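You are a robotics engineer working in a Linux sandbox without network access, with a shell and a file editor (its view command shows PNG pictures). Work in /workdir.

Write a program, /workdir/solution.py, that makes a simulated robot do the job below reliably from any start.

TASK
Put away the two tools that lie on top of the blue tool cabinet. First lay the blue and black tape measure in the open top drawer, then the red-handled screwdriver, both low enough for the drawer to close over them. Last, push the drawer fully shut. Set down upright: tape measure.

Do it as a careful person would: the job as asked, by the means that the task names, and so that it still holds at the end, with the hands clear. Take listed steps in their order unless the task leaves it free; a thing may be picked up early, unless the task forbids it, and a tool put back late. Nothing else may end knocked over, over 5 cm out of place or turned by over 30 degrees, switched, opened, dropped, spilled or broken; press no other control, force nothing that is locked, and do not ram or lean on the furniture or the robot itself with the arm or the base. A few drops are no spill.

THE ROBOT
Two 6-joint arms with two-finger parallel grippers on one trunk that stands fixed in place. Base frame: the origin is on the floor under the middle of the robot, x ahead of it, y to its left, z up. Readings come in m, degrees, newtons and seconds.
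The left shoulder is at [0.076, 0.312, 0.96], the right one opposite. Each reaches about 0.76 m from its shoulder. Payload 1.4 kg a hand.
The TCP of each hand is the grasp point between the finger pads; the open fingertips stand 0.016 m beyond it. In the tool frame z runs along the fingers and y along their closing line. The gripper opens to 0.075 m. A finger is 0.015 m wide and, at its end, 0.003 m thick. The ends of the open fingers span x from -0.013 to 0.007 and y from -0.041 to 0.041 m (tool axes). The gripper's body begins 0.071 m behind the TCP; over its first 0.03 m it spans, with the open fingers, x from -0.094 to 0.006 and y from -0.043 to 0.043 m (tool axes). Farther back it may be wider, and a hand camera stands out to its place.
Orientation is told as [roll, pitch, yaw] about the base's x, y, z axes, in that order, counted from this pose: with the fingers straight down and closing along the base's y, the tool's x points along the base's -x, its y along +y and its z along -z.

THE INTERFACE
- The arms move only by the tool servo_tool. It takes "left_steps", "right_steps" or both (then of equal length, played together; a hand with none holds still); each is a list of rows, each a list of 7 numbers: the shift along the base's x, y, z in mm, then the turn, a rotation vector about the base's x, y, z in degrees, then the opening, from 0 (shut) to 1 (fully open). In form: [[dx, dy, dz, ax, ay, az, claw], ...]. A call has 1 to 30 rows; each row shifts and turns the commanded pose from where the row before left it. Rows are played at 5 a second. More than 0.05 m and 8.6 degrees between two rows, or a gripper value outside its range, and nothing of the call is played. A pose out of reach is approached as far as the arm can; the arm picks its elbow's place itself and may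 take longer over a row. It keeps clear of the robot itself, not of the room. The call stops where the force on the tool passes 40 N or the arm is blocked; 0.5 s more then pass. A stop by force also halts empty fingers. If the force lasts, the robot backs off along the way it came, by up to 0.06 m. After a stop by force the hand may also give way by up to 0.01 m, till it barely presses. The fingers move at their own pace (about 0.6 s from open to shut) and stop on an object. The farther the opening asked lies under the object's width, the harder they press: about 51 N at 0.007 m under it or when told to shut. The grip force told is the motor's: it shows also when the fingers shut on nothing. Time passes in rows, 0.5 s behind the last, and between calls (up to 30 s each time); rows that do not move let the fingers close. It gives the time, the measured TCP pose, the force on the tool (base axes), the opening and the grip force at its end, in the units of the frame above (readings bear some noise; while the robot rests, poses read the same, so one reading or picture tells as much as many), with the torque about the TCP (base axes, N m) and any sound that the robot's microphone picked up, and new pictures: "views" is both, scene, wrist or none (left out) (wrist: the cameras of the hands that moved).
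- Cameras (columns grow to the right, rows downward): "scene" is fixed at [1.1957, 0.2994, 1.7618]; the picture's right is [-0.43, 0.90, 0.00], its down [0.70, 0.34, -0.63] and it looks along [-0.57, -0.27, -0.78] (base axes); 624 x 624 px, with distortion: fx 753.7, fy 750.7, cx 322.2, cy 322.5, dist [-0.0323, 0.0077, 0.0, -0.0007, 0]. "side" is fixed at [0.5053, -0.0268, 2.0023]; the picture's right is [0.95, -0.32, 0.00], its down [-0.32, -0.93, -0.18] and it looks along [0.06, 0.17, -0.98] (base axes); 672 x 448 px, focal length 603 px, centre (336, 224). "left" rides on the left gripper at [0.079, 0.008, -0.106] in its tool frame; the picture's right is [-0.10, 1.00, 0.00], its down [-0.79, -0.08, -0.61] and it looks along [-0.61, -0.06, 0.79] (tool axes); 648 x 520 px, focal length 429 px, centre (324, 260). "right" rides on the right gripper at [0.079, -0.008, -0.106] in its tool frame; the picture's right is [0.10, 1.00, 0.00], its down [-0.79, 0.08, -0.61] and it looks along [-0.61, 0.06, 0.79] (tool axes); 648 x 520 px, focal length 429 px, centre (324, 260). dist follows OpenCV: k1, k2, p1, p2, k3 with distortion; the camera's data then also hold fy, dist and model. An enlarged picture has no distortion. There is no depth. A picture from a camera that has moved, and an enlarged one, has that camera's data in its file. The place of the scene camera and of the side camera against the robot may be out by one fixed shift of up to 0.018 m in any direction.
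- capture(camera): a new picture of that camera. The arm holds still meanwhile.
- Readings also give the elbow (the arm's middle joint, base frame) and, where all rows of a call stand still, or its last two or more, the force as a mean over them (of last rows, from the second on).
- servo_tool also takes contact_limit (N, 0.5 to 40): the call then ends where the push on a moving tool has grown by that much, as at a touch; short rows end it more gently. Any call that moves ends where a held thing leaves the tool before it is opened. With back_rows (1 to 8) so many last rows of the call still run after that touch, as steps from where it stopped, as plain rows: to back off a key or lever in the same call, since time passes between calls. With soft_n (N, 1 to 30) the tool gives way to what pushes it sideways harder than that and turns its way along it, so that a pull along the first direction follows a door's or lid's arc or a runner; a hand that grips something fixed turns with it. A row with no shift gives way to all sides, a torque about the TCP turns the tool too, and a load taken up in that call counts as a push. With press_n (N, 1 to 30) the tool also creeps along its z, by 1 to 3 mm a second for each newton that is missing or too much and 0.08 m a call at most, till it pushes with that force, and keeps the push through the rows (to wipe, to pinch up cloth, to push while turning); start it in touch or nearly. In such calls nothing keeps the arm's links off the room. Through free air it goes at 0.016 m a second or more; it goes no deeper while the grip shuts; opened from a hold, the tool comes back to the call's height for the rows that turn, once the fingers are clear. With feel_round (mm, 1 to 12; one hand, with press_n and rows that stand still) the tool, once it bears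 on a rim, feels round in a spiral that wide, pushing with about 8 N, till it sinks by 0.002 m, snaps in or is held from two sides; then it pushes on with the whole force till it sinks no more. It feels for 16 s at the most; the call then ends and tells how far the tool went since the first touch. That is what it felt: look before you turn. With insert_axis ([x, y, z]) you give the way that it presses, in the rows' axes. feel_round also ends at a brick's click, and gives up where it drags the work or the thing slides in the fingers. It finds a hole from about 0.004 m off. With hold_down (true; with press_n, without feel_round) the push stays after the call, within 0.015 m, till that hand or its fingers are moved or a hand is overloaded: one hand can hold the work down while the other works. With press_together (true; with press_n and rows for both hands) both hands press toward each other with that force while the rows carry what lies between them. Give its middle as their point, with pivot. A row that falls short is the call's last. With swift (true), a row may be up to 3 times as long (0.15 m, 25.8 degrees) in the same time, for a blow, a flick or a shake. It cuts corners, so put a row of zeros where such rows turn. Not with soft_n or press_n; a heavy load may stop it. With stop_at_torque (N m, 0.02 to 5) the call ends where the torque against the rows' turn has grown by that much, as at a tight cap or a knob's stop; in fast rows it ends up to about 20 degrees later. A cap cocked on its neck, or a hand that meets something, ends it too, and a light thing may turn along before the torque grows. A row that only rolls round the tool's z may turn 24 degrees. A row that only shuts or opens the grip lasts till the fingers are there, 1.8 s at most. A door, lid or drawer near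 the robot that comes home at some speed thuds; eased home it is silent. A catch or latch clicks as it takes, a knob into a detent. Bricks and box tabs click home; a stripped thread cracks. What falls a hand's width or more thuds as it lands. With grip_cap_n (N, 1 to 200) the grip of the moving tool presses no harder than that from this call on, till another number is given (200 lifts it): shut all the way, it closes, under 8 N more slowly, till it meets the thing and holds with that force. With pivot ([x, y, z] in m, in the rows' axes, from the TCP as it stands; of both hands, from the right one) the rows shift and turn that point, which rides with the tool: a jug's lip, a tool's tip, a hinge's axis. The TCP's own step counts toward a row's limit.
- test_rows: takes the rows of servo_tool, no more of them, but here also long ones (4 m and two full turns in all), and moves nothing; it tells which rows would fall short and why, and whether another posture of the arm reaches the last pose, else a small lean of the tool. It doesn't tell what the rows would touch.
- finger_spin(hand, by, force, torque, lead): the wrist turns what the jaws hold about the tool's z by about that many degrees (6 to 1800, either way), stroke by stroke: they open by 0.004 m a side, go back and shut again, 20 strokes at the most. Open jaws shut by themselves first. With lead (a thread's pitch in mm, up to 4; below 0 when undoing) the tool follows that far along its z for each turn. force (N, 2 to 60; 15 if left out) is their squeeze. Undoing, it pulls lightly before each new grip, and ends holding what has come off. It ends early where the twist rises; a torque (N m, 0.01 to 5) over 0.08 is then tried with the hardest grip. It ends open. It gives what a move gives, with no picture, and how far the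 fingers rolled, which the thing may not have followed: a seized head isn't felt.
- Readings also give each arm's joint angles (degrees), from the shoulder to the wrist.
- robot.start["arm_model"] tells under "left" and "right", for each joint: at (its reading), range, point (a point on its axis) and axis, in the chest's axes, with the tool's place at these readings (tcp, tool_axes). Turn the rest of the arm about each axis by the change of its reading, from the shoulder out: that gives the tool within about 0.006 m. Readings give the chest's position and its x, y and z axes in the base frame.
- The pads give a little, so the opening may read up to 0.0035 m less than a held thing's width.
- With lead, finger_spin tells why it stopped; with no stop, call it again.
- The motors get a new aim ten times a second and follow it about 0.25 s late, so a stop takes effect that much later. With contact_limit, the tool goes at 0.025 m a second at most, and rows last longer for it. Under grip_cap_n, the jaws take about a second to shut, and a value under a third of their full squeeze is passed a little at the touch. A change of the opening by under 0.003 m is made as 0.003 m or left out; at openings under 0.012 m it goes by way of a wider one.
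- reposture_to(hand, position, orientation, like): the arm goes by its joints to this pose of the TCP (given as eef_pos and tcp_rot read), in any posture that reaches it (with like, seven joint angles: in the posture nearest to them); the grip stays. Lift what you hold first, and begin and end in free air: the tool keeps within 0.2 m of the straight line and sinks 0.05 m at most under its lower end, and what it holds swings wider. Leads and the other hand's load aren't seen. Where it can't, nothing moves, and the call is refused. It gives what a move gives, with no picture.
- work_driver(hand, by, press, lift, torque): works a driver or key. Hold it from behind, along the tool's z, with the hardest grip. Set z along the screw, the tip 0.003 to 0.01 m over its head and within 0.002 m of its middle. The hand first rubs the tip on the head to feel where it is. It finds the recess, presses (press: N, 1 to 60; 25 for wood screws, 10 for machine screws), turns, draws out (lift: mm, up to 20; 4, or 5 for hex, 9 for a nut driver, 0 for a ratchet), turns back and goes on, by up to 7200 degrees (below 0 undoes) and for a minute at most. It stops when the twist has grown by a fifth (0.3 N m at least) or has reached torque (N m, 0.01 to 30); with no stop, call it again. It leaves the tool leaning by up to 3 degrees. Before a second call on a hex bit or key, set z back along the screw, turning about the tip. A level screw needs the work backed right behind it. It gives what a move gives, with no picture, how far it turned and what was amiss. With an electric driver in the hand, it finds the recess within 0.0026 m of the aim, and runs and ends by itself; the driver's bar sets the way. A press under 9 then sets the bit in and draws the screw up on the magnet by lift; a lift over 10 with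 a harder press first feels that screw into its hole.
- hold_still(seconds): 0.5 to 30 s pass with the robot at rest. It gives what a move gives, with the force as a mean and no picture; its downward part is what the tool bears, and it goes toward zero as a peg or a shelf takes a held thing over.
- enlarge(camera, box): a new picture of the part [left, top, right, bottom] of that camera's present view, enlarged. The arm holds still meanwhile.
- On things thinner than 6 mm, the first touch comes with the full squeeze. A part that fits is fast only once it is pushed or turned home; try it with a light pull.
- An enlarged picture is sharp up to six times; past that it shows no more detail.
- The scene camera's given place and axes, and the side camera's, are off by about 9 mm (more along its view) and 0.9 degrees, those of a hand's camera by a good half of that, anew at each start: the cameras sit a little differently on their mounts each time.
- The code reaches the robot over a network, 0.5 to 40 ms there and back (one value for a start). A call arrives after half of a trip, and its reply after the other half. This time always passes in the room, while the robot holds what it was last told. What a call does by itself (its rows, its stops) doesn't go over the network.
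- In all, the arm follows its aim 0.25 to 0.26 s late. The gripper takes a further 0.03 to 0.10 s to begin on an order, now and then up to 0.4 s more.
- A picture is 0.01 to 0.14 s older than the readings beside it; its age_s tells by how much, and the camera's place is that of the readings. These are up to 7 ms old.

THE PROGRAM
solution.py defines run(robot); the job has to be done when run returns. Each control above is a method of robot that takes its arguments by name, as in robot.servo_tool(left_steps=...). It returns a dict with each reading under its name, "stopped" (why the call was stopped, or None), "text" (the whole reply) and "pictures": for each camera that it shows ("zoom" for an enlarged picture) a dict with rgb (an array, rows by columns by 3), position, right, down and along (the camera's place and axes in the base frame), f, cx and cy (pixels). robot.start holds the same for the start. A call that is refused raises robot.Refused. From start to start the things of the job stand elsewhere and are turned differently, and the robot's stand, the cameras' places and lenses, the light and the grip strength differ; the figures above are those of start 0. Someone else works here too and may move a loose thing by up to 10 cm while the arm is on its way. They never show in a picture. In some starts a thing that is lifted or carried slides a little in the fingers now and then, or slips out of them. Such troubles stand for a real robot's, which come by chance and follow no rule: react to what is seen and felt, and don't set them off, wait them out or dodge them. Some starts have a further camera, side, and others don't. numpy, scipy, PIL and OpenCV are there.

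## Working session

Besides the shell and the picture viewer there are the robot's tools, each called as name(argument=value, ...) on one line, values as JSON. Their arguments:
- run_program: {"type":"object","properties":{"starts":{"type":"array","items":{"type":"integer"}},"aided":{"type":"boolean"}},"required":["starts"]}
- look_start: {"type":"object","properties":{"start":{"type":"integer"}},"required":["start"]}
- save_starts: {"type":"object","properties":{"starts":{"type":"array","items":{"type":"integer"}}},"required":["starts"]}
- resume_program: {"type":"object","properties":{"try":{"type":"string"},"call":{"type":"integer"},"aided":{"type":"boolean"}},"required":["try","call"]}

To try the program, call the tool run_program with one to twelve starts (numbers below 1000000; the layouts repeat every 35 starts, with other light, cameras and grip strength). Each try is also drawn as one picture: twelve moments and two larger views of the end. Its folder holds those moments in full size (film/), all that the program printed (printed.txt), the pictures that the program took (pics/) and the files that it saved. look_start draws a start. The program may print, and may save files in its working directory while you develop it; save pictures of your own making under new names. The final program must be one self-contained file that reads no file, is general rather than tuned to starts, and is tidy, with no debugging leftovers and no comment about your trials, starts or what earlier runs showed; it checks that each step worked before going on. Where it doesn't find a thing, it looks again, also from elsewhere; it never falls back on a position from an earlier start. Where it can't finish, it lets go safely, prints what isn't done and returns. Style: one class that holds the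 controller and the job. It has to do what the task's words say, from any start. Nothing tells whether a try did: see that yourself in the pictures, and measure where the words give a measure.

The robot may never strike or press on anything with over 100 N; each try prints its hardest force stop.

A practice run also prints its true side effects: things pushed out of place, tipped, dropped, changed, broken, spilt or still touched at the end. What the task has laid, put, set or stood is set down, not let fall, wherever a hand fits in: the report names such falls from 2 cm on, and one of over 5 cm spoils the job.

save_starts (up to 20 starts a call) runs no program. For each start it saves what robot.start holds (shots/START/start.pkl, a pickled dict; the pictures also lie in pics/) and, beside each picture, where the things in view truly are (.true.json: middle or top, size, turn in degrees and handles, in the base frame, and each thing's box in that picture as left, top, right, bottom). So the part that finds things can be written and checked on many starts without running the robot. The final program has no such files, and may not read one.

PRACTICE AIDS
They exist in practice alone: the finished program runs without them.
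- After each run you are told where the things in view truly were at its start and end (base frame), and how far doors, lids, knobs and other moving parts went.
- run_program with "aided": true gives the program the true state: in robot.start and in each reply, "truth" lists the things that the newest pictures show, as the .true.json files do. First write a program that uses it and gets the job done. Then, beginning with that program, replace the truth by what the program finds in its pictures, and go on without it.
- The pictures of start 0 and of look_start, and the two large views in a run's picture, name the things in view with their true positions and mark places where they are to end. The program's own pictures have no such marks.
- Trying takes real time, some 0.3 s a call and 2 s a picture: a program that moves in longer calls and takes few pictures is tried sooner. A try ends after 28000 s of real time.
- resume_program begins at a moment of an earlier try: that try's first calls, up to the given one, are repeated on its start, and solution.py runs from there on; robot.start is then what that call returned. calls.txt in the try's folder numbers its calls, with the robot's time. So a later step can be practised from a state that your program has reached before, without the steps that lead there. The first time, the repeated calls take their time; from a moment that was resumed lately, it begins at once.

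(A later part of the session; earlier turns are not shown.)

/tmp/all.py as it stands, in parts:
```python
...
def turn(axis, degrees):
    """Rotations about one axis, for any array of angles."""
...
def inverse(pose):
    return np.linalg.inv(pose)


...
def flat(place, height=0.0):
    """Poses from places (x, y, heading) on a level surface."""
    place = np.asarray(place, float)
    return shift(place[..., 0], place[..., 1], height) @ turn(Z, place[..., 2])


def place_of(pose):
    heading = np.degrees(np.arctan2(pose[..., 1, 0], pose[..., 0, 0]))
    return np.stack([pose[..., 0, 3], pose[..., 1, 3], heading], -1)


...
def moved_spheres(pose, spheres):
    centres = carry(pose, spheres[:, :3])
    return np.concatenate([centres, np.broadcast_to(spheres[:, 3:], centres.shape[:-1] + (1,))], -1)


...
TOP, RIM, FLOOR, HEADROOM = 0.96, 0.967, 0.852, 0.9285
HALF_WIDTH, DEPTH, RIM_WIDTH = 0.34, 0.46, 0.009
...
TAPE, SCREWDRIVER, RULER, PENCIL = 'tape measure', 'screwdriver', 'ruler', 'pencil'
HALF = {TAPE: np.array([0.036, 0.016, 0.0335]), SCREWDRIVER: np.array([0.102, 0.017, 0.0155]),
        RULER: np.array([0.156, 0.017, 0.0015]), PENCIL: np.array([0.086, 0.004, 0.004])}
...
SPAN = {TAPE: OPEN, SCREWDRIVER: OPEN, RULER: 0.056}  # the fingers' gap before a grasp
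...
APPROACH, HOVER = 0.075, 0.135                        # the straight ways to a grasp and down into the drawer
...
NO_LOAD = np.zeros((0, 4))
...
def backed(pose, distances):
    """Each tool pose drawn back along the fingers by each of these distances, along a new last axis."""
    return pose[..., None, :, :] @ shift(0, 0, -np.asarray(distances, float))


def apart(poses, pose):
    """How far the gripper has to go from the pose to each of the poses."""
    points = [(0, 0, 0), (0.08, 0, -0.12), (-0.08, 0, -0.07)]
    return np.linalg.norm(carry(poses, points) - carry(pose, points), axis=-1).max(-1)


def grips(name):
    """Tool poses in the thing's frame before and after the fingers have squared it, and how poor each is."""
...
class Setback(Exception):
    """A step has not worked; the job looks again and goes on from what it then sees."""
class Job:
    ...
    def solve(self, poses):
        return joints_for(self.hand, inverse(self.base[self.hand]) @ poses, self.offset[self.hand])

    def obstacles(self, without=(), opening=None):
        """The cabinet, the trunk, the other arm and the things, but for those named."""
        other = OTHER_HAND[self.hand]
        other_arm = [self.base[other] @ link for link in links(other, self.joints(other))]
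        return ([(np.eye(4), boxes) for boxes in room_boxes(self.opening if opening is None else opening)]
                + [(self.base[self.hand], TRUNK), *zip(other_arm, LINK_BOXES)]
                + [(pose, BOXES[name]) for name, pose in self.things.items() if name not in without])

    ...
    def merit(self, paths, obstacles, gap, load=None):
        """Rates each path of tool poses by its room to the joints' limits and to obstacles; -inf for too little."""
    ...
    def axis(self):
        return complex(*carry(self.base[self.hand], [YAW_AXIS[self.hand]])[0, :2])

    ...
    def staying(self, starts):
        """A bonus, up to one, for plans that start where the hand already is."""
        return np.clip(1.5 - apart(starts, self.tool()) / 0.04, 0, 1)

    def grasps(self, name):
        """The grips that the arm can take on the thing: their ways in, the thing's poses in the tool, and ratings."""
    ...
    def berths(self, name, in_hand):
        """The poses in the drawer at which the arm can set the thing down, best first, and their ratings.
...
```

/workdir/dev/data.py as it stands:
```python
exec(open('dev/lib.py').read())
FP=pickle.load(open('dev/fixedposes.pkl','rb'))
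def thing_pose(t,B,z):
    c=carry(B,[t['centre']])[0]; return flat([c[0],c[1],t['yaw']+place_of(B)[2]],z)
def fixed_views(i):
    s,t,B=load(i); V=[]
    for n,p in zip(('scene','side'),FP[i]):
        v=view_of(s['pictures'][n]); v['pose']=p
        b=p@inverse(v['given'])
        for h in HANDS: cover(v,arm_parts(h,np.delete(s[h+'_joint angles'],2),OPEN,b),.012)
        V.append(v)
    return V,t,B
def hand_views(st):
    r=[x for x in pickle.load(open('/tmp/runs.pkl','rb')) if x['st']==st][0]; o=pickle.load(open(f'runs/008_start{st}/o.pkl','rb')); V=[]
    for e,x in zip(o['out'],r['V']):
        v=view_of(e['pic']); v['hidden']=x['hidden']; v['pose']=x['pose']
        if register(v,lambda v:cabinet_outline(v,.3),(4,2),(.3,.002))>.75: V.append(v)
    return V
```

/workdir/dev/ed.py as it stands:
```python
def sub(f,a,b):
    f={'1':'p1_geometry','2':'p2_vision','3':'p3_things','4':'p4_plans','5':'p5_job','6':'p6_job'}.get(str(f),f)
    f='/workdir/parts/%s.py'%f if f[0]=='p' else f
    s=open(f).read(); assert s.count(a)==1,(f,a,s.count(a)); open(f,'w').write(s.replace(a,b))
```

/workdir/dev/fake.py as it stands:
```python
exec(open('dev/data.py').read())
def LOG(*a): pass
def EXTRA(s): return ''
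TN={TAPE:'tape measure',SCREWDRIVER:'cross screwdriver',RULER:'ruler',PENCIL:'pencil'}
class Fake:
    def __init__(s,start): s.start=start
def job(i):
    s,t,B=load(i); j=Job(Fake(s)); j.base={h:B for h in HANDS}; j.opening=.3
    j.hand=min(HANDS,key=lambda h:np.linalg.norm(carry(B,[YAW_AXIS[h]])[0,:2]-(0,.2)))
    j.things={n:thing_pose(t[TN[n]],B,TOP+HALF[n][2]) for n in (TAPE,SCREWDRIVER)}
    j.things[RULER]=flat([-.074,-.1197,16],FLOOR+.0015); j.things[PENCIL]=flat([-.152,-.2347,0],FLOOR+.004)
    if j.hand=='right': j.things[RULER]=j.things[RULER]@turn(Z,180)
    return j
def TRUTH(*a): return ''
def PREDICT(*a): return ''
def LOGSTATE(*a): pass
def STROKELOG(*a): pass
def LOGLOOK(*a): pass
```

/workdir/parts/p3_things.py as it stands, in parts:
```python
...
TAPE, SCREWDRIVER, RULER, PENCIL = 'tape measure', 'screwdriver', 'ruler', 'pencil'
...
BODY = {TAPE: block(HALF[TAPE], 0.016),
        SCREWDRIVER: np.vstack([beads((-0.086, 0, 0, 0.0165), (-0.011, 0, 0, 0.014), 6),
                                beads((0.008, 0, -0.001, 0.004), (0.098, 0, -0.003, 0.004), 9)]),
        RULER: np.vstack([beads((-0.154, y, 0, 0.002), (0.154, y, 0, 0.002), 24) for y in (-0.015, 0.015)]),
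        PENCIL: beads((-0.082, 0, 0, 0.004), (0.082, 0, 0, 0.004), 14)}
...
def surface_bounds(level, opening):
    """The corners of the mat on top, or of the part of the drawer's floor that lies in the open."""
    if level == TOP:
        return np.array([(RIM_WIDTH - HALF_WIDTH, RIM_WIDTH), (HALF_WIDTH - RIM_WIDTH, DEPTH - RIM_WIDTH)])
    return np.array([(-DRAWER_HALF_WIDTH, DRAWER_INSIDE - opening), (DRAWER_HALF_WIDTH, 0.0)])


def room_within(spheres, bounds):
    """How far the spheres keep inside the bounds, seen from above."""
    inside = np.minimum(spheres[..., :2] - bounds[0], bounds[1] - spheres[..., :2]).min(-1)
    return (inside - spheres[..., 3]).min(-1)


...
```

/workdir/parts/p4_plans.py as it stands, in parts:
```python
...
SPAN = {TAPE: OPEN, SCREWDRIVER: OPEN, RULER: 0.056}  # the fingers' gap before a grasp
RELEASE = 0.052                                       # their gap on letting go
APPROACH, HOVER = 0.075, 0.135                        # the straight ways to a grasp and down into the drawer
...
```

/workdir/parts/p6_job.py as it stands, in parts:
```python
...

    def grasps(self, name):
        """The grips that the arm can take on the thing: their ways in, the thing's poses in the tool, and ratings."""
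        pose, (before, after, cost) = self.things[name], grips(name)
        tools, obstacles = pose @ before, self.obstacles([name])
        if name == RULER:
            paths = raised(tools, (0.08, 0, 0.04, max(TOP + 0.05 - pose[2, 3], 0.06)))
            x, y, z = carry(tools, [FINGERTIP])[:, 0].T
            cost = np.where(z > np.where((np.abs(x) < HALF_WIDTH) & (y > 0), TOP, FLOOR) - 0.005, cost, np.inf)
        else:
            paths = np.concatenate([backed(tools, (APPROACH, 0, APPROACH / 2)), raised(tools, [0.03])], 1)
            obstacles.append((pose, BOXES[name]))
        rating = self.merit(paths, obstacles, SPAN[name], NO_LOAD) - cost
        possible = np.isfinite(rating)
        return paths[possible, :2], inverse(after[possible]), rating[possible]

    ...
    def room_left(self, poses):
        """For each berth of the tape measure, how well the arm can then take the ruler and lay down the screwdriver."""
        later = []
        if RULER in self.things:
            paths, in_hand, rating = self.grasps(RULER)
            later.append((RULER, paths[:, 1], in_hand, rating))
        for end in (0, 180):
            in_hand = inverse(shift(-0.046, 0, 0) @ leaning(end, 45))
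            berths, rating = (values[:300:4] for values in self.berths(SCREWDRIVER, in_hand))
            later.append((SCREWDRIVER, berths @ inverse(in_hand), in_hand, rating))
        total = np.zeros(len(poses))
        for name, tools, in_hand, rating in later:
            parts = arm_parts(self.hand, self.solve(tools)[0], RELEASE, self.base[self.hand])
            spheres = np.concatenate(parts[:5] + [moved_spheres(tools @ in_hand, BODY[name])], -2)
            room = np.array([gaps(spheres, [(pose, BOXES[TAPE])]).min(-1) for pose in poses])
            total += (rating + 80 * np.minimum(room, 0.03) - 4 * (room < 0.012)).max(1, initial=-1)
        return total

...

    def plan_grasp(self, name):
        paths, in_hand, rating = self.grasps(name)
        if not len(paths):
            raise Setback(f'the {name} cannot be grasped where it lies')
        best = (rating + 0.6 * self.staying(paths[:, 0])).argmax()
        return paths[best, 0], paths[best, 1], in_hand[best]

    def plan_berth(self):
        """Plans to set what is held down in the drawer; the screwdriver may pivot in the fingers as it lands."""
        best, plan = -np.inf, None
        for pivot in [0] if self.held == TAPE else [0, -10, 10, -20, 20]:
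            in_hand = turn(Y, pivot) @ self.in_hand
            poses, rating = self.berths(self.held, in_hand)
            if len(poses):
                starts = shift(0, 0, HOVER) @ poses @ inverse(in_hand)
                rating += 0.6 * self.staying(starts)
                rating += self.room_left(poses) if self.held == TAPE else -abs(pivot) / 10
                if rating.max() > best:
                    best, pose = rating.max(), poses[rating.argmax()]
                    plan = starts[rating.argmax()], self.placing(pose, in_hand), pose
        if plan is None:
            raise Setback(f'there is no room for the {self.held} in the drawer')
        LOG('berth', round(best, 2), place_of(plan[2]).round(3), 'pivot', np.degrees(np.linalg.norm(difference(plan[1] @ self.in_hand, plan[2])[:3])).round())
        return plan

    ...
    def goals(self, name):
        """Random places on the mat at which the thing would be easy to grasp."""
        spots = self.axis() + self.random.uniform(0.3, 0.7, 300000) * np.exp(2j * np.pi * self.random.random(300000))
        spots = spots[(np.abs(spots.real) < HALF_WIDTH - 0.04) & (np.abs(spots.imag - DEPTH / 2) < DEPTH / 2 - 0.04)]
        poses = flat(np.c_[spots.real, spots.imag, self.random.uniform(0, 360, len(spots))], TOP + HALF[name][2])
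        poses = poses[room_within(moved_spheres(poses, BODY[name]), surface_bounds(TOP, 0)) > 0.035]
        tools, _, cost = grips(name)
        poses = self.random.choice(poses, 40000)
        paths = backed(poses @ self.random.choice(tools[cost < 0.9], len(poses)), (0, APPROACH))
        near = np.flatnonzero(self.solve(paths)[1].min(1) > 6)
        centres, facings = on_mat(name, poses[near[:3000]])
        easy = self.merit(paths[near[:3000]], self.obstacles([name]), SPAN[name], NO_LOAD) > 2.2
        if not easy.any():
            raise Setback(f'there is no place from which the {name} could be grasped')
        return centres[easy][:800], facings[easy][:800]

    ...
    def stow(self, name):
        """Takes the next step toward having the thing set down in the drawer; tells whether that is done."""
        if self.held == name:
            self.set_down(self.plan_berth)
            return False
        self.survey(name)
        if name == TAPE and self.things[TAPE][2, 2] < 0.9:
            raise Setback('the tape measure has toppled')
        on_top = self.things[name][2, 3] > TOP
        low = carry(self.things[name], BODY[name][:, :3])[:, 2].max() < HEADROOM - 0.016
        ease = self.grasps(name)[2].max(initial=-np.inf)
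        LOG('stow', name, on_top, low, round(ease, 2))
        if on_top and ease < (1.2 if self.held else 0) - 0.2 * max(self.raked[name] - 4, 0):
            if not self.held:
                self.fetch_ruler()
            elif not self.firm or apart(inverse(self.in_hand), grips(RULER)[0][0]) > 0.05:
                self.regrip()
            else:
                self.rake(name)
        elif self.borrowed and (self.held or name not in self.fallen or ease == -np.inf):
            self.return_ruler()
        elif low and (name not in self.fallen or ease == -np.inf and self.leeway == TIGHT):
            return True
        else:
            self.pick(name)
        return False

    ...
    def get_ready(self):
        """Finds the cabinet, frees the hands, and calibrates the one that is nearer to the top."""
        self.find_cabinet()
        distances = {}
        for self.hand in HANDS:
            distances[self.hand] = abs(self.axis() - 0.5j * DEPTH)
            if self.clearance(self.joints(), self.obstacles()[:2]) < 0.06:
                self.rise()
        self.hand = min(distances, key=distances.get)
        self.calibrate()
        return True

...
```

```bash
cd /workdir; sed -n 1,70p parts/p3_things.py; cat dev/log.py
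```

```text
# ---------------------------------------------------------------- the things

# A thing's frame lies at its middle, with x along its length and z up as it normally rests.
# Its marks are patches of its surface: point, normal, colour, whether it has that colour, area.
IS_BLUE, IS_RED, IS_BRIGHT, IS_GREEN = range(4)


def marks(points, normals, colour, coloured, area):
    points = np.asarray(points, float).reshape(-1, 3)
    columns = [np.broadcast_to(value, len(points)) for value in (colour, coloured, area)]
    return np.c_[points, np.broadcast_to(normals, points.shape), np.transpose(columns)]


def hoop(axis, centre, radius, count):
    """Points on a circle about the axis, and their outward normals."""
    normals = turn(axis, np.arange(count) * 360 / count)[:, :3, (axis + 1) % 3]
    return np.asarray(centre) + radius * normals, normals


def tape_marks():
    """A dark case with a blue disc on each side, partly covered by a label or a clip, and a blue button."""
    parts, button = [], np.array([0.022, 0, 0.0275])
    for y in (-0.016, 0.015):
        centre, side = (-0.002, y, 0), (0, np.sign(y), 0)
        parts += [marks(hoop(Y, centre, 0.0225, 16)[0], side, IS_BLUE, 1, 65e-6),
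                  marks(hoop(Y, centre, 0.013, 8)[0], side, IS_BLUE, 0.6, 80e-6),
                  marks(hoop(Y, centre, 0.0325, 16)[0], side, IS_BLUE, 0, 65e-6),
                  marks(*hoop(Y, centre, 0.0265, 16), IS_BLUE, 0.8, 35e-6)]
    for y in (-0.006, 0.006):
        band = marks(*hoop(Y, (0, y, 0), 0.034, 14), IS_BLUE, 0, 150e-6)
        parts.append(band[np.linalg.norm(band[:, :3] - button, axis=1) > 0.014])
    points, normals = hoop(Z, (0, 0, 0), 0.0055, 6)
    slope = turn(Y, 40)
    parts.append(marks(carry(slope, points) + button, carry(slope, 0.7 * normals + [0, 0, 0.7]), IS_BLUE, 1, 90e-6))
    return np.vstack(parts)


def screwdriver_marks():
    """A handle that is red at both ends and dark between, and a bright shaft."""
    parts = [marks(hoop(X, (x, 0, 0), radius, 6)[0], (sign, 0, 0), IS_RED, True, area)
             for x, radius, sign, area in ((-0.101, 0.008, -1, 100e-6), (0.001, 0.008, 1, 60e-6))]
    for x, radius, red, length in ((-0.096, 0.014, True, 0.009), (-0.088, 0.015, True, 0.009),
                                   (-0.079, 0.015, False, 0.012), (-0.054, 0.015, False, 0.03),
                                   (-0.029, 0.013, False, 0.012), (-0.019, 0.012, True, 0.012),
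                                   (-0.005, 0.012, True, 0.012)):
        parts.append(marks(*hoop(X, (x, 0, 0), radius, 10), IS_RED, red, length * radius * 0.63))
    shaft = np.linspace((0.012, 0, -0.001), (0.085, 0, -0.003), 10)
    return np.vstack(parts + [marks(shaft, (0, 0, 0), IS_BRIGHT, True, 50e-6)])


def strip_marks(length, width, colour):
    """A coloured strip, seen from either face, with a margin around it that has not that colour."""
    x, y = grid(np.linspace(-1, 1, 21) * (length / 2 - 0.003), np.linspace(-1, 1, 5))
    border = np.resize([0.0008, 0.0025, 0.0045], len(x)) * np.minimum(width / 0.015, 1)
    y = np.sign(y) * (width / 2 + np.where(np.abs(y) == 1, border, -border))
    ends, sides = grid(np.array([-0.005, -0.001, 0.001, 0.005]) + length / 2, np.array([-0.3, 0, 0.3]) * width)
    x, y = np.r_[x, ends, -ends], np.r_[y, sides, sides]
    inside = (np.abs(x) < length / 2) & (np.abs(y) < width / 2)
    return np.vstack([marks(np.c_[x, y, 0 * x], (0, 0, side), colour, inside, length * width / inside.sum())
                      for side in (1, -1)])


def block(half, radius):
    """Spheres of one radius that fill a box of these half sizes."""
    axes = [np.linspace(radius - h, h - radius, int(np.ceil((h - radius) / radius / 0.8)) + 1) for h in half]
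    centres = np.stack(grid(*axes), -1)
    return np.c_[centres, np.full(len(centres), radius)]


np.set_printoptions(suppress=True,linewidth=250)
_LOG=open('log.txt','w')
def LOG(*a): print(*a,file=_LOG,flush=True)
def EXTRA(s): return '%.0fs '%s['clock']+' '.join(l[:110] for l in s['text'].split('\n') if l.strip() and not l.startswith(('left_','right_','clock','chest','left joints','right joints','stops so far')))[:200]
_TN={'tape measure':'tape measure','screwdriver':'cross screwdriver','ruler':'ruler','pencil':'pencil'}
def _things(s):
    t=s.get('truth')
    if t is None: return {}
    t=t['things'] if isinstance(t,dict) else t
    return {x['name']:x for x in t}
_SEEN={}
_CAP=[0]; _LOOKS=[]
def LOGLOOK(j):
    import pickle,copy
    d={k:v for k,v in j.__dict__.items() if k not in ('robot','state')}
    d['state']={k:v for k,v in j.state.items() if k!='pictures'}
    _LOOKS.append((_CAP[0],copy.deepcopy(d),_things(j.robot.start))); LOG('  looknr',len(_LOOKS)-1); pickle.dump(_LOOKS,open('looks.pkl','wb'))
def LOGSTATE(j,r):
    _CAP[0]+=1
    j.state['_new']=0
    _SEEN.update(_things(r))
def TRUTH(j,name,pose):
    _SEEN.update(_things(j.state) if j.state.get('_new',1) else {}); j.state['_new']=0
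    T0=_things(j.robot.start)
    if not T0 or pose is None: return ''
    d=T0['top tool cabinet drawer inside']; B=inverse(flat([*d['top'][:2],d['yaw']])@shift(0,.081,0))
    t=_SEEN.get(_TN[name])
    if t is None: return '(no truth)'
    c=carry(B,[t['centre']])[0]; yaw=wrap(t['yaw']+place_of(B)[2])
    return 'TRUE %s yaw %.0f tilt %s foot %.4f | err mm %s yaw %.0f'%(c.round(3),yaw,t['tilt'],t['foot_top_z'][0],((pose[:3,3]-c)*1000).round(),wrap(place_of(pose)[2]-yaw,180))
def PREDICT(j,name):
    c,f=on_mat(name,j.things[name]); st,_=strokes(name,c,f,j.axis(),j.stroke[None],50); out=[]
    for mu in (.15,.5):
        cs,fs=pushed(name,c,f,st,mu); m=cs[0,-1]-fs[0,-1]*FOOTPRINT[name][0]; out.append('(%.3f %.3f %.0f)'%(m.real,m.imag,np.degrees(np.angle(fs[0,-1]))))
    return 'predict '+' '.join(out)
_ST=[]
def STROKELOG(j,name,k):
    import pickle
    T0=_things(j.robot.start)
    if not T0: return
    d=T0['top tool cabinet drawer inside']; B=inverse(flat([*d['top'][:2],d['yaw']])@shift(0,.081,0))
    _SEEN.update(_things(j.state)); tr={}
    for n in (name,RULER):
        t=_SEEN.get(_TN[n]); tr[n]=(carry(B,[t['centre']])[0],wrap(t['yaw']+place_of(B)[2]),t['tilt'],t['foot_top_z'][0])
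    if k==0: _ST.append(dict(name=name,stroke=j.stroke,axis=j.axis(),pose=j.things[name],true=[]))
    _ST[-1]['true'].append(tr); pickle.dump(_ST,open('strokes.pkl','wb'))
class Resumed:
    """dev shim: gives a resumed run a start with pictures"""
    def __init__(s,r):
        s.r=r; st=dict(r.hold_still(seconds=.5)); st['pictures']={}; tr=[]
        for c in ('scene','side'):
            try: x=r.capture(camera=c); st['pictures'][c]=x['pictures'][c]; tr+=list(_things(x).values())
            except r.Refused: pass
        if tr: st['truth']=tr
        s.start=st
    def __getattr__(s,k): return getattr(s.r,k)
```

```bash
cd /workdir; export OMP_NUM_THREADS=1 OPENBLAS_NUM_THREADS=1; sed -n 70,215p parts/p3_things.py
cat > dev/t_map34.py <<'E'
exec(open('dev/fake.py').read())
import sys
j=job(34); j.hand='right'
for h in (-20,-10,0,8,16,25,35):
    print('heading',h,'  cols x=-.07..+.14 step .015')
    for y in np.arange(-.06,-.25,-.02):
        row=''
        for x in np.arange(-.07,.145,.015):
            R=flat([x,y,h+180],FLOOR+.0015)
            if room_within(moved_spheres(R,BODY[RULER]),surface_bounds(FLOOR,.3))<0: row+='    #'; continue
            j.things[RULER]=R
            p,ih,r=j.grasps(RULER)
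            row+='%5.1f'%r.max() if len(r) else '    .'
        print('%.2f'%y,row)
E
time python3 dev/t_map34.py
```

```text
TAPE, SCREWDRIVER, RULER, PENCIL = 'tape measure', 'screwdriver', 'ruler', 'pencil'
HALF = {TAPE: np.array([0.036, 0.016, 0.0335]), SCREWDRIVER: np.array([0.102, 0.017, 0.0155]),
        RULER: np.array([0.156, 0.017, 0.0015]), PENCIL: np.array([0.086, 0.004, 0.004])}
MARKS = {TAPE: tape_marks(), SCREWDRIVER: screwdriver_marks(),
         RULER: strip_marks(0.312, 0.034, IS_BLUE), PENCIL: strip_marks(0.15, 0.007, IS_GREEN)}
BOXES = {name: [[-half, half]] for name, half in HALF.items()}
BOXES[SCREWDRIVER] = [[-HALF[SCREWDRIVER], (0.002, 0.017, 0.0155)], [(0, -0.004, -0.007), (0.102, 0.004, 0.003)]]
BODY = {TAPE: block(HALF[TAPE], 0.016),
        SCREWDRIVER: np.vstack([beads((-0.086, 0, 0, 0.0165), (-0.011, 0, 0, 0.014), 6),
                                beads((0.008, 0, -0.001, 0.004), (0.098, 0, -0.003, 0.004), 9)]),
        RULER: np.vstack([beads((-0.154, y, 0, 0.002), (0.154, y, 0, 0.002), 24) for y in (-0.015, 0.015)]),
        PENCIL: beads((-0.082, 0, 0, 0.004), (0.082, 0, 0, 0.004), 14)}
CARRIED = dict(BODY, **{name: np.vstack([BODY[name], BODY[name] - (0, 0, drop, 0)])  # it may slide in the fingers
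                        for name, drop in ((TAPE, 0.03), (SCREWDRIVER, 0.015))})
AT_REST = [(TOP, 0, 0), (FLOOR, 0, 0)]  # attitudes: the height of the lowest corner, the pitch and the roll
SEATED = (TOP, 1.6, 0)                  # that of the ruler with its near end across the rim
FALLEN = {TAPE: [(level, 0, roll) for level in (TOP, FLOOR) for roll in (-90, 90)],
          SCREWDRIVER: [(TOP, -5, 0), (FLOOR, -15, 0), (FLOOR, 15, 0), (FLOOR, -35, 0), (FLOOR, 35, 0)],
          RULER: [(TOP, 4, 0), (TOP, 12, 0), (0.9, 15, 0)] + [(FLOOR, pitch, 0) for pitch in (10, 18, 26, 34, 42)]}
LEAST = {TAPE: (120, 0.45), SCREWDRIVER: (200, 0.42), RULER: (400, 0.3), PENCIL: (60, 0.15)}  # evidence, and its share


def surface_bounds(level, opening):
    """The corners of the mat on top, or of the part of the drawer's floor that lies in the open."""
    if level == TOP:
        return np.array([(RIM_WIDTH - HALF_WIDTH, RIM_WIDTH), (HALF_WIDTH - RIM_WIDTH, DEPTH - RIM_WIDTH)])
    return np.array([(-DRAWER_HALF_WIDTH, DRAWER_INSIDE - opening), (DRAWER_HALF_WIDTH, 0.0)])


def room_within(spheres, bounds):
    """How far the spheres keep inside the bounds, seen from above."""
    inside = np.minimum(spheres[..., :2] - bounds[0], bounds[1] - spheres[..., :2]).min(-1)
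    return (inside - spheres[..., 3]).min(-1)


def prepare(view, opening):
    """Adds to a view whose pose is known how far each pixel can see, and maps of the things' colours."""
    boxes, looks = cabinet_boxes(opening)
    size, step = view['hidden'].shape[::-1], 4
    coarse = size[0] // step, size[1] // step
    pixels = (np.indices(coarse[::-1])[::-1].reshape(2, -1).T + 0.5) * size / coarse - 0.5
    box, depth = first_hits(view['pose'][:3, 3], rays(view, pixels), boxes)
    maps = np.minimum(depth, 9), np.isfinite(depth) & (looks[box] == OTHER), np.isfinite(depth) & (looks[box] != OTHER)
    depth, plain, painted = (cv2.resize(image.reshape(coarse[::-1]).astype(np.float32), size,
                                        interpolation=cv2.INTER_NEAREST) for image in maps)
    red, green, blue = np.moveaxis(view['rgb'], -1, 0)
    light = view['rgb'].mean(-1)
    around = cv2.medianBlur(np.clip(light, 0, 255).astype(np.uint8), 21)
    colours = [((blue - red) / (np.minimum(blue + red, 140) + 20) - 0.03) / 0.15,
               (view['red'] - 0.08) / 0.14, (light / (around + 10.0) - 1.05) / 0.3,
               ((green - np.maximum(red, blue)) / (green + red + 20) - 0.02) / 0.06]
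    view['colours'] = np.clip(np.stack(colours, -1), 0, 1).astype(np.float32)
    view['sight'] = cv2.dilate(depth, np.ones((5, 5)))
    view['plain'] = cv2.erode(plain, np.ones((9, 9))) > 0
    view['painted'] = cv2.dilate(painted, np.ones((5, 5)))


def evidence(views, name, poses):
    """For each pose of the thing, how well the views bear it out, and how well they could at best."""
    patches = MARKS[name]
    colour, coloured, area = patches[:, 6].astype(int), patches[:, 7], patches[:, 8]
    points = carry(poses, patches[:, :3])
    normals = patches[:, 3:6] @ np.swapaxes(poses[:, :3, :3], 1, 2)
    score, possible = np.zeros(len(poses)), np.zeros(len(poses))
    for view in views:
        pixels, depth = project(view, points.reshape(-1, 3))
        pixels, depth = pixels.reshape(points.shape[:2] + (2,)), depth.reshape(points.shape[:2])
        toward = view['pose'][:3, 3] - poses[:, :3, 3]
        distance = np.linalg.norm(toward, axis=1)
        facing = (normals @ (toward / distance[:, None])[..., None])[..., 0] + ~patches[:, 3:6].any(1)
        seen = (depth > 0.03) & (depth < sample(view['sight'], pixels) + 0.01) & (sample(view['hidden'], pixels) == 0)
        seen &= (colour != IS_BLUE) | (sample(view['painted'], pixels) == 0)
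        weight = 1e6 * area * np.maximum(facing, 0) * seen * np.minimum(view['focal'][0] / distance / 700, 2)[:, None]
        value = sample(view['colours'], pixels)[:, np.arange(len(patches)), colour]
        score += (weight * (coloured * (value - 0.4 * coloured) - 0.6 * (coloured == 0) * value)).sum(1)
        possible += (weight * coloured ** 2 * 0.6).sum(1)
    return score, possible


def lying(name, numbers):
    """Poses from six numbers each: a place, the height of the thing's lowest corner, its pitch and its roll."""
    attitude = turn(Y, numbers[..., 4]) @ turn(X, numbers[..., 5])
    return flat(numbers[..., :3], numbers[..., 3] + np.abs(attitude[..., 2, :3]) @ HALF[name]) @ attitude


def attitude_of(name, pose):
    """The height of the thing's lowest corner, its pitch and its roll."""
    up = pose[2, :3]
    return np.r_[pose[2, 3] - np.abs(up) @ HALF[name], np.degrees([-np.arcsin(up[X]), np.arctan2(up[Y], up[Z])])]


def guesses(views, name, attitudes, random):
    """Numbers for poses in these attitudes, each of which puts a coloured mark on a pixel of its colour."""
    patches, found = MARKS[name][(MARKS[name][:, 7] > 0) & (MARKS[name][:, 6] != IS_BRIGHT)], []
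    for view in views:
        coloured = view['colours'][..., int(patches[0, 6])] > 0.6
        pixels = np.argwhere(coloured & view['plain'] & (view['hidden'] == 0))[:, ::-1]
        pixels = random.choice(pixels, min(4 * len(pixels), 500 * len(attitudes)))
        numbers = np.c_[0 * pixels, random.uniform(-180, 180, len(pixels)), random.choice(attitudes, len(pixels))]
        spots = carry(lying(name, numbers), random.choice(patches, (len(pixels), 1))[..., :3])[:, 0]
        numbers[:, :2] = on_plane(view, pixels, spots[:, 2])[:, :2] - spots[:, :2]
        found.append(numbers)
    return np.vstack(found)


def supported(numbers, opening):
    """Whether the numbers put the thing's middle over the top or in the drawer, at a height at which it can lie."""
    place, level = numbers[:, :2], numbers[:, 3]
    top, drawer = surface_bounds(TOP, 0), surface_bounds(FLOOR, opening) + [(0, 0), (0, 0.1)]
    on_top, in_drawer = (((place > low) & (place < high)).all(1) for low, high in (top, drawer))
    return on_top & (level > TOP - 0.004) & (level < TOP + 0.03) | in_drawer & (level > FLOOR - 0.004) & (level < 0.93)


def search(views, name, known, may_have_fallen, opening, random):
    """The likeliest pose of the thing, and its evidence.

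    It most likely lies where it was known to be, else at rest somewhere else, and least likely as after a fall."""
    slide = np.array([0.008, 0.008, 0.5 / HALF[name][0], 1e-9, 1e-9, 1e-9])
    tumble = slide + (name != TAPE) * np.array([0, 0, 0, 0.004, 0.4 / HALF[name][0], 8 * (name == RULER)])
    results = [(0.0, None, 0.0, 0.0)]

    def rate(numbers):
        rating, possible = np.full(len(numbers), -1e5), supported(numbers, opening)
        rating[possible] = evidence(views, name, lying(name, numbers[possible]))[0]
        rolled = numbers[:, 5] / (1 + 0.3 * np.abs(numbers[:, 4]))  # the ruler can only roll where it also slopes
        return rating - 30 * (name == RULER) * rolled ** 2

    def follow(starts, spread, trust):
        if len(starts):
            best = climb(rate, starts, spread, random)[None]
            poses = lying(name, best)
            results.append((trust * rate(best)[0], poses[0], *np.ravel(evidence(views, name, poses))))

    at_rest = False
    if known is not None:
        numbers = np.r_[place_of(known), attitude_of(name, known)]
        at_rest = np.abs((numbers[3:] - [*AT_REST, SEATED]) * (1000, 1, 1)).max(1).min() < 0.1
        spread = slide if at_rest else tumble
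        follow(numbers + random.normal(size=(200, 6)) * spread, spread, 1.5 if at_rest else 0.75)
    _, _, score, possible = results[-1]
    if not at_rest or score < max(3 * LEAST[name][0], 0.6 * possible):
        follow(guesses(views, name, AT_REST, random), slide, 1.0)
        if may_have_fallen and name in FALLEN:
            follow(guesses(views, name, FALLEN[name], random), tumble, 0.75)
    return max(results, key=lambda result: result[0])[1:]
heading -20   cols x=-.07..+.14 step .015
-0.06     #    #    #    #    #    #    #    #    #    #    #    #    #    #    #
-0.08     .    .    .    .    .    .    .    .    .    . -0.5 -1.1 -1.7 -2.5 -2.9
-0.10     .    .    .    .    .    .    .    .    .    . -0.5 -1.1 -1.7 -2.5 -2.9
-0.12     .    .    .    .    .    .    .    .    .    . -0.5 -1.1 -1.7 -2.5 -2.9
-0.14     .    .    .    .    .    .    .    .    .    . -0.5 -1.1 -1.7 -2.5 -2.9
-0.16     .    .    .    .    .    .    .    .    .    . -1.0 -1.1 -1.7 -2.5 -2.9
-0.18     .    .    .    .    .    .    .    .    .    .    .    .    . -2.9 -2.9
-0.20     .    .    .    .    .    .    .    .    .    .    .    .    .    .    .
-0.22     #    #    #    #    #    #    #    #    #    #    #    #    #    #    #
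-0.24     #    #    #    #    #    #    #    #    #    #    #    #    #    #    #
heading -10   cols x=-.07..+.14 step .015
-0.06     .    .    .    .    .    .    .    .    . -0.7 -0.8 -1.3 -1.9 -2.6 -3.0
-0.08     .    .    .    .    .    .    .    .    . -0.7 -0.8 -1.3 -1.9 -2.1 -3.0
-0.10     .    .    .    .    .    .    .    .    . -0.7 -0.8 -1.3 -1.9 -2.1 -3.0
-0.12     .    .    .    .    .    .    .    .    . -0.7 -0.8 -1.3 -1.9 -2.1 -3.0
-0.14     .    .    .    .    .    .    .    .    . -0.7 -0.8 -1.3 -1.9 -2.1 -3.0
-0.16     .    .    .    .    .    .    .    .    . -0.7 -0.8 -1.3 -1.9 -2.1 -3.0
-0.18     .    .    .    .    .    .    .    .    . -0.7 -0.8 -1.3 -1.9 -2.1 -3.0
-0.20     .    .    .    .    .    .    .    .    .    .    .    . -3.0 -2.9 -3.0
-0.22     .    .    .    .    .    .    .    .    .    .    .    .    .    .    .
-0.24     #    #    #    #    #    #    #    #    #    #    #    #    #    #    #
heading 0   cols x=-.07..+.14 step .015
-0.06     .    .    .    .    .    .    .    .    .    .    .    .    .    .    .
-0.08     .    .    .    .    .    .    .    .    . -0.6 -0.7 -1.2 -1.7 -2.4 -2.9
-0.10     .    .    .    .    .    .    .    .    . -0.6 -0.7 -1.2 -1.7 -1.9 -2.9
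-0.12     .    .    .    .    .    .    .    .    . -0.6 -0.7 -1.2 -1.7 -1.9 -2.9
-0.14     .    .    .    .    .    .    .    .    . -0.6 -0.7 -1.2 -1.7 -1.9 -2.9
-0.16     .    .    .    .    .    .    .    .    . -0.6 -0.7 -1.2 -1.7 -1.9 -2.9
-0.18     .    .    .    .    .    .    .    .    . -0.6 -0.7 -1.2 -1.7 -1.9 -2.9
-0.20     .    .    .    .    .    .    .    .    . -0.6 -0.7 -1.2 -1.7 -1.9 -2.9
-0.22     .    .    .    .    .    .    .    .    . -1.0 -1.0 -1.5 -2.0 -2.8 -2.9
-0.24     .    .    .    .    .    .    .    .    .    .    .    .    .    .    .
heading 8   cols x=-.07..+.14 step .015
-0.06     .    .    .    .    .    .    .    .    .    .    .    .    .    .    .
-0.08     .    .    .    .    .    .    .    .    .    .    .    .    . -2.9 -3.0
-0.10     .    .    .    .    .    .    .    .    . -0.8 -0.8 -1.3 -1.9 -2.1 -3.0
-0.12     .    .    .    .    .    .    .    .    . -0.7 -0.8 -1.3 -1.9 -2.1 -3.0
-0.14     .    .    .    .    .    .    .    .    . -0.7 -0.8 -1.3 -1.9 -2.1 -3.0
-0.16     .    .    .    .    .    .    .    .    . -0.7 -0.8 -1.3 -1.9 -2.1 -3.0
-0.18     .    .    .    .    .    .    .    .    . -0.7 -0.8 -1.3 -1.9 -2.1 -3.0
-0.20     .    .    .    .    .    .    .    .    . -0.7 -0.8 -1.3 -1.9 -2.1 -3.0
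-0.22     .    .    .    .    .    .    .    .    . -0.7 -0.8 -1.3 -1.9 -2.1 -3.0
-0.24     .    .    .    .    .    .    .    .    . -0.7 -0.8 -1.4 -2.0 -3.0 -4.9
heading 16   cols x=-.07..+.14 step .015
-0.06     .    .    .    .    .    .    .    .    .    .    .    .    .    .    .
-0.08     .    .    .    .    .    .    .    .    .    .    .    .    .    .    .
-0.10     .    .    .    .    .    .    .    .    .    .    .    .    . -3.1 -3.0
-0.12     .    .    .    .    .    .    .    .    .    . -0.7 -1.3 -1.8 -2.5 -3.0
-0.14     .    .    .    .    .    .    .    .    .    . -0.7 -1.3 -1.8 -2.5 -3.0
-0.16     .    .    .    .    .    .    .    .    .    . -0.7 -1.3 -1.8 -2.5 -3.0
-0.18     .    .    .    .    .    .    .    .    .    . -0.7 -1.3 -1.8 -2.5 -3.0
-0.20     .    .    .    .    .    .    .    .    .    . -0.7 -1.3 -1.8 -2.5 -3.0
-0.22     .    .    .    .    .    .    .    .    .    . -0.7 -1.3 -1.8 -2.5 -3.0
-0.24     #    #    #    #    #    #    #    #    #    #    #    #    #    #    #
heading 25   cols x=-.07..+.14 step .015
-0.06     #    #    #    #    #    #    #    #    #    #    #    #    #    #    #
-0.08     #    #    #    #    #    #    #    #    #    #    #    #    #    #    #
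-0.10     .    .    .    .    .    .    .    .    .    .    .    .    .    .    .
-0.12     .    .    .    .    .    .    .    .    .    .    .    .    .    .    .
-0.14     .    .    .    .    .    .    .    .    .    .    .    .    . -3.8 -2.9
-0.16     .    .    .    .    .    .    .    .    .    .    . -1.2 -2.4 -3.2 -2.8
-0.18     .    .    .    .    .    .    .    .    .    .    . -1.2 -2.2 -3.1 -2.8
-0.20     .    .    .    .    .    .    .    .    .    .    . -1.2 -2.2 -2.9 -2.8
-0.22     #    #    #    #    #    #    #    #    #    #    #    #    #    #    #
-0.24     #    #    #    #    #    #    #    #    #    #    #    #    #    #    #
heading 35   cols x=-.07..+.14 step .015
-0.06     #    #    #    #    #    #    #    #    #    #    #    #    #    #    #
-0.08     #    #    #    #    #    #    #    #    #    #    #    #    #    #    #
-0.10     #    #    #    #    #    #    #    #    #    #    #    #    #    #    #
-0.12     .    .    .    .    .    .    .    .    .    .    .    .    .    .    .
-0.14     .    .    .    .    .    .    .    .    .    .    .    .    .    .    .
-0.16     .    .    .    .    .    .    .    .    .    .    .    .    .    .    .
-0.18     #    #    #    #    #    #    #    #    #    #    #    #    #    #    #
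-0.20     #    #    #    #    #    #    #    #    #    #    #    #    #    #    #
-0.22     #    #    #    #    #    #    #    #    #    #    #    #    #    #    #
-0.24     #    #    #    #    #    #    #    #    #    #    #    #    #    #    #
real	0m2.636s
user	0m2.515s
sys	0m0.120s
```

```bash
cd /workdir; export OMP_NUM_THREADS=1 OPENBLAS_NUM_THREADS=1; rm -rf /tmp/parts_v1; cp -r parts /tmp/parts_v1
cat > dev/t_g30.py <<'E'
exec(open('dev/fake.py').read())
import sys,time
for i,hand in ((30,'left'),(34,'right'),(0,None),(1,None),(8,None)):
  j=job(i); j.hand=hand or j.hand; name=SCREWDRIVER; del j.things[TAPE]; self=j
  for rim,maxcost,marg,least in ((.035,.9,6,2.2),(.02,.9,6,2.2),(.02,.9,4,1.8),(.02,1.4,4,2.2),(.035,1.4,4,2.2),(.02,1.4,4,1.8),(.012,1.4,4,2.2)):
        t0=time.time()
        spots = self.axis() + self.random.uniform(0.3, 0.7, 300000) * np.exp(2j * np.pi * self.random.random(300000))
        spots = spots[(np.abs(spots.real) < HALF_WIDTH - 0.04) & (np.abs(spots.imag - DEPTH / 2) < DEPTH / 2 - 0.04)]
        poses = flat(np.c_[spots.real, spots.imag, self.random.uniform(0, 360, len(spots))], TOP + HALF[name][2])
        poses = poses[room_within(moved_spheres(poses, BODY[name]), surface_bounds(TOP, 0)) > rim]
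        tools, _, cost = grips(name)
        poses = self.random.choice(poses, 40000)
        k=self.random.choice(np.flatnonzero(cost<maxcost),len(poses))
        paths = backed(poses @ tools[k], (0, APPROACH))
        near = np.flatnonzero(self.solve(paths)[1].min(1) > marg)[:3000]
        m = self.merit(paths[near], self.obstacles([name]), SPAN[name], NO_LOAD); easy=m>least
        r=(m-cost[k[near]])[easy]; P=place_of(poses[near][easy])
        print(i,(rim,maxcost,marg,least),len(near),easy.sum(),'rating',np.percentile(r,(10,50,100)).round(1) if len(r) else '', np.percentile(P,(5,50,95),axis=0).round(2).T.tolist() if len(r) else '', '%.1fs'%(time.time()-t0))
E
python3 dev/t_g30.py
```

```text
30 (0.035, 0.9, 6, 2.2) 159 73 rating [1.6 1.9 2.4] [[-0.22, -0.2, -0.18], [0.08, 0.13, 0.19], [5.26, 27.13, 50.39]] 0.1s
30 (0.02, 0.9, 6, 2.2) 215 103 rating [1.7 2.1 2.3] [[-0.22, -0.21, -0.19], [0.07, 0.12, 0.18], [-9.34, 20.91, 48.15]] 0.1s
30 (0.02, 0.9, 4, 1.8) 237 156 rating [1.5 2.  2.4] [[-0.24, -0.21, -0.19], [0.07, 0.12, 0.19], [-5.85, 20.06, 53.51]] 0.1s
30 (0.02, 1.4, 4, 2.2) 474 235 rating [1.2 1.7 2.5] [[-0.24, -0.21, -0.19], [0.07, 0.11, 0.18], [-16.91, 17.84, 56.45]] 0.1s
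30 (0.035, 1.4, 4, 2.2) 319 131 rating [1.2 1.6 2.4] [[-0.22, -0.19, -0.17], [0.08, 0.12, 0.18], [-6.91, 14.96, 46.35]] 0.1s
30 (0.02, 1.4, 4, 1.8) 509 323 rating [1.  1.6 2.4] [[-0.24, -0.21, -0.18], [0.07, 0.12, 0.19], [-14.95, 23.38, 64.42]] 0.1s
30 (0.012, 1.4, 4, 2.2) 601 296 rating [1.2 1.6 2.4] [[-0.25, -0.21, -0.19], [0.07, 0.12, 0.2], [-12.67, 20.99, 59.96]] 0.1s
34 (0.035, 0.9, 6, 2.2) 319 124 rating [1.6 2.  2.5] [[0.17, 0.19, 0.24], [0.07, 0.13, 0.18], [-178.82, 152.53, 177.55]] 0.1s
34 (0.02, 0.9, 6, 2.2) 468 227 rating [1.5 2.1 2.6] [[0.18, 0.2, 0.24], [0.08, 0.12, 0.2], [-174.74, 145.12, 177.84]] 0.1s
34 (0.02, 0.9, 4, 1.8) 590 388 rating [1.3 2.  2.6] [[0.18, 0.21, 0.25], [0.08, 0.13, 0.21], [-173.87, 145.24, 175.85]] 0.1s
34 (0.02, 1.4, 4, 2.2) 757 340 rating [1.2 1.7 2.5] [[0.18, 0.2, 0.25], [0.08, 0.13, 0.22], [-173.63, 144.62, 176.23]] 0.1s
34 (0.035, 1.4, 4, 2.2) 522 155 rating [1.2 1.7 2.4] [[0.18, 0.19, 0.24], [0.07, 0.14, 0.2], [-177.99, 134.52, 172.31]] 0.1s
34 (0.02, 1.4, 4, 1.8) 798 414 rating [0.9 1.6 2.5] [[0.17, 0.2, 0.25], [0.07, 0.13, 0.21], [-176.65, 146.94, 176.02]] 0.1s
34 (0.012, 1.4, 4, 2.2) 872 402 rating [1.2 1.7 2.6] [[0.18, 0.21, 0.25], [0.08, 0.13, 0.21], [-172.28, 141.53, 171.01]] 0.1s
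0 (0.035, 0.9, 6, 2.2) 3000 2356 rating [1.8 2.3 2.7] [[-0.22, -0.14, -0.02], [0.1, 0.22, 0.35], [-163.44, 1.03, 163.93]] 0.2s
0 (0.02, 0.9, 6, 2.2) 3000 2373 rating [1.8 2.3 2.7] [[-0.23, -0.16, -0.02], [0.1, 0.22, 0.35], [-163.56, -0.14, 162.54]] 0.2s
0 (0.02, 0.9, 4, 1.8) 3000 2421 rating [1.8 2.3 2.7] [[-0.24, -0.16, -0.03], [0.1, 0.22, 0.35], [-165.9, 0.13, 165.42]] 0.2s
0 (0.02, 1.4, 4, 2.2) 3000 2127 rating [1.4 1.8 2.7] [[-0.24, -0.16, -0.02], [0.1, 0.22, 0.34], [-165.05, 2.88, 162.74]] 0.2s
0 (0.035, 1.4, 4, 2.2) 3000 2182 rating [1.4 1.8 2.7] [[-0.22, -0.15, -0.02], [0.1, 0.22, 0.34], [-166.41, 4.63, 164.78]] 0.2s
0 (0.02, 1.4, 4, 1.8) 3000 2318 rating [1.2 1.8 2.7] [[-0.24, -0.16, -0.02], [0.09, 0.22, 0.35], [-166.33, 0.67, 163.5]] 0.2s
0 (0.012, 1.4, 4, 2.2) 3000 2093 rating [1.4 1.8 2.7] [[-0.24, -0.17, -0.03], [0.09, 0.21, 0.35], [-162.75, 6.22, 163.45]] 0.2s
1 (0.035, 0.9, 6, 2.2) 3000 2350 rating [1.8 2.3 2.7] [[-0.24, -0.14, 0.0], [0.1, 0.19, 0.31], [-162.58, 18.82, 146.85]] 0.2s
1 (0.02, 0.9, 6, 2.2) 3000 2327 rating [1.8 2.3 2.7] [[-0.25, -0.16, -0.01], [0.09, 0.17, 0.31], [-163.12, 16.97, 145.55]] 0.2s
1 (0.02, 0.9, 4, 1.8) 3000 2372 rating [1.8 2.3 2.7] [[-0.25, -0.15, 0.01], [0.09, 0.18, 0.31], [-163.56, 19.5, 158.41]] 0.2s
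1 (0.02, 1.4, 4, 2.2) 3000 2107 rating [1.4 1.8 2.7] [[-0.25, -0.16, -0.0], [0.08, 0.18, 0.31], [-162.35, 19.58, 142.75]] 0.2s
1 (0.035, 1.4, 4, 2.2) 3000 2129 rating [1.5 1.8 2.7] [[-0.24, -0.15, 0.01], [0.1, 0.19, 0.3], [-162.34, 15.71, 141.32]] 0.2s
1 (0.02, 1.4, 4, 1.8) 3000 2251 rating [1.2 1.8 2.7] [[-0.25, -0.16, 0.0], [0.08, 0.18, 0.31], [-161.5, 18.0, 159.84]] 0.2s
1 (0.012, 1.4, 4, 2.2) 3000 2048 rating [1.4 1.8 2.7] [[-0.25, -0.16, -0.0], [0.08, 0.17, 0.31], [-162.79, 17.14, 155.65]] 0.2s
8 (0.035, 0.9, 6, 2.2) 624 243 rating [1.7 2.  2.6] [[-0.26, -0.2, -0.16], [0.08, 0.14, 0.19], [4.1, 50.22, 93.45]] 0.1s
8 (0.02, 0.9, 6, 2.2) 884 429 rating [1.7 2.1 2.7] [[-0.25, -0.21, -0.16], [0.08, 0.13, 0.18], [8.57, 48.11, 86.68]] 0.1s
8 (0.02, 0.9, 4, 1.8) 911 563 rating [1.3 1.9 2.7] [[-0.27, -0.21, -0.15], [0.08, 0.14, 0.19], [9.7, 48.31, 91.16]] 0.1s
8 (0.02, 1.4, 4, 2.2) 1099 475 rating [1.2 1.7 2.7] [[-0.26, -0.21, -0.15], [0.09, 0.13, 0.18], [6.44, 45.04, 90.5]] 0.1s
8 (0.035, 1.4, 4, 2.2) 980 334 rating [1.1 1.6 2.6] [[-0.26, -0.19, -0.15], [0.09, 0.14, 0.18], [0.71, 44.65, 91.76]] 0.1s
8 (0.02, 1.4, 4, 1.8) 1201 638 rating [0.9 1.5 2.6] [[-0.27, -0.2, -0.14], [0.08, 0.13, 0.19], [1.25, 44.34, 98.51]] 0.1s
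8 (0.012, 1.4, 4, 2.2) 1338 604 rating [1.2 1.7 2.6] [[-0.26, -0.21, -0.14], [0.08, 0.13, 0.18], [4.7, 46.87, 90.33]] 0.1s
```

```bash
cd /workdir; export OMP_NUM_THREADS=1 OPENBLAS_NUM_THREADS=1
python3 - <<'E'
exec(open('/workdir/dev/ed.py').read())
# arm choice
sub(6,"""            distances[self.hand] = abs(self.axis() - 0.5j * DEPTH)
""","""            distances[self.hand] = np.hypot(max(abs(self.axis().real) - HALF_WIDTH, 0), min(self.axis().imag, 0))
""")
# goals
sub(6,"""        easy = self.merit(paths[near[:3000]], self.obstacles([name]), SPAN[name], NO_LOAD) > 2.2
""","""        merit = self.merit(paths[near[:3000]], self.obstacles([name]), SPAN[name], NO_LOAD)
        easy = merit > min(merit.max(initial=0) - 0.4, 2.2)
""")
# grasps at any pose
sub(6,'''    def grasps(self, name):
        """The grips that the arm can take on the thing: their ways in, the thing's poses in the tool, and ratings."""
        pose, (before, after, cost) = self.things[name], grips(name)
''','''    def grasps(self, name, pose):
        """The grips that the arm can take on the thing at that pose: ways in, its poses in the tool, and ratings."""
        before, after, cost = grips(name)
''')
sub(6,"paths, in_hand, rating = self.grasps(RULER)\n","paths, in_hand, rating = self.grasps(RULER, self.things[RULER])\n")
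sub(6,'''    def plan_grasp(self, name):
        paths, in_hand, rating = self.grasps(name)
        if not len(paths):
            raise Setback(f'the {name} cannot be grasped where it lies')
        best = (rating + 0.6 * self.staying(paths[:, 0])).argmax()
        return paths[best, 0], paths[best, 1], in_hand[best]
''','''    def best_grip(self, name, pose):
        """The rating and the plan of the best grip on the thing with which it can also be set down in the drawer."""
        paths, in_hand, rating = self.grasps(name, pose)
        rating += 0.6 * self.staying(paths[:, 0])
        while np.isfinite(rating.max(initial=-np.inf)):
            best = rating.argmax()
            if name == RULER or any(len(self.berths(name, turn(Y, pivot) @ in_hand[best])[0]) > 5
                                    for pivot in PIVOTS[name]):
                return rating[best], (*paths[best], in_hand[best])
            rating[apart(inverse(in_hand), inverse(in_hand[best])) < 0.005] = -np.inf
        return -np.inf, None

    def plan_grasp(self, name):
        plan = self.best_grip(name, self.things[name])[1]
        if plan is None:
            raise Setback(f'the {name} cannot be grasped where it lies')
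        return plan
''')
sub(6,"for pivot in [0] if self.held == TAPE else [0, -10, 10, -20, 20]:","for pivot in PIVOTS[self.held]:")
sub(4,"RELEASE = 0.052  ","""PIVOTS = {TAPE: [0], SCREWDRIVER: [0, -10, 10, -20, 20], RULER: [0]}  # how far a thing may pivot as it is set down
RELEASE = 0.052  """)
sub(6,"ease = self.grasps(name)[2].max(initial=-np.inf)","ease = self.best_grip(name, self.things[name])[0]")
E
cat dev/x_drag.py; cat dev/t_stands.py; cat dev/lib.py | head -40
```

```text
def plan_drag(self,name):
    pose,axis=self.things[name],self.axis()
    spots=np.linspace(-.14,.14,8) if name==RULER else (-.08,-.06)
    spot,swing,tilt,roll,veer,length=grid(spots,(-15,0,15),np.arange(33,69,5),(-95,-80,80,95),(-30,0,30),(0.05,0.09,0.13))
    point=carry(pose,np.c_[spot,0*spot,0*spot+HALF[name][2]])
    out=np.degrees(np.angle(point[:,0]+1j*point[:,1]-axis))
    tool=leaning(out+swing,tilt)@turn(Z,roll)
    tool=shift(*point.T)@tool@shift(.0035,np.sign(tool[:,2,1])*(OPEN/2+.003),-.016)
    way=length*np.exp(1j*np.radians(out+180+veer))
    end=shift(way.real,way.imag,0)@tool
    paths=np.concatenate([raised(tool,(.04,0)),raised(end,(0,.04))],1)
    rating=self.merit(paths,self.obstacles([name]),OPEN,NO_LOAD)+10*length-np.abs(veer)/60-tilt/60-8*np.abs(point[:,0]+1j*point[:,1]-axis)
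    b=rating.argmax(); LOG('drag',rating[b],spot[b],swing[b],tilt[b],roll[b],veer[b],length[b],abs(point[b,0]+1j*point[b,1]-axis))
    if not np.isfinite(rating[b]): raise Setback('no drag')
    return paths[b,0],paths[b,1],paths[b,2]
def drag(self,name,depth=.008):
    self.set_fingers(OPEN)
    first,last=self.line_up(lambda:plan_drag(self,name),name)
    self.settle(shift(0,0,.015)@first,.01,.002)
    self.glide(shift(0,0,-depth)@first,.005,steer=False)
    LOG('above',self.tool()[2,3]-first[2,3],TRUTH(self,name,self.things[name]))
    self.glide(shift(0,0,-depth)@last,.006,steer=False)
    LOG('above',self.tool()[2,3]-first[2,3],TRUTH(self,name,self.things[name]))
    self.glide(shift(0,0,.04)@self.tool())
    self.survey(name)
def run(robot):
    resumed='scene' not in robot.start.get('pictures',{})
    j=Job(Resumed(robot) if resumed else robot); j.get_ready()
    if resumed: j.ruler_home=flat([-.074,-.124,16],FLOOR+.0015)
    name=RULER if resumed else SCREWDRIVER
    j.survey(name)
    for k in range(2):
        try: drag(j,name)
        except Setback as e: LOG('SETBACK',e)
        LOG('ease',j.grasps(name)[2].max(initial=-9))
exec(open('dev/fake.py').read())
seen={}
for i in range(35):
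    j=job(i); ax={}
    for j.hand in HANDS: ax[j.hand]=j.axis()
    key=tuple(np.round([ax['left'].real,ax['left'].imag,ax['right'].real,ax['right'].imag],2))
    seen.setdefault(key,[]).append((i,place_of(j.things[TAPE]).round(2).tolist(),place_of(j.things[SCREWDRIVER]).round(2).tolist()))
for k,v in seen.items():
    print('L(%.2f %.2f) R(%.2f %.2f)'%k,[x[0] for x in v], v if len(v)==1 else '')
import glob as _g
_src=''.join(open(_f).read() for _f in sorted(_g.glob('/workdir/parts/p*.py')))
open('/tmp/all.py','w').write(_src)
exec(compile(_src,'/tmp/all.py','exec')); exec(open('/workdir/dev/tools.py').read())
```

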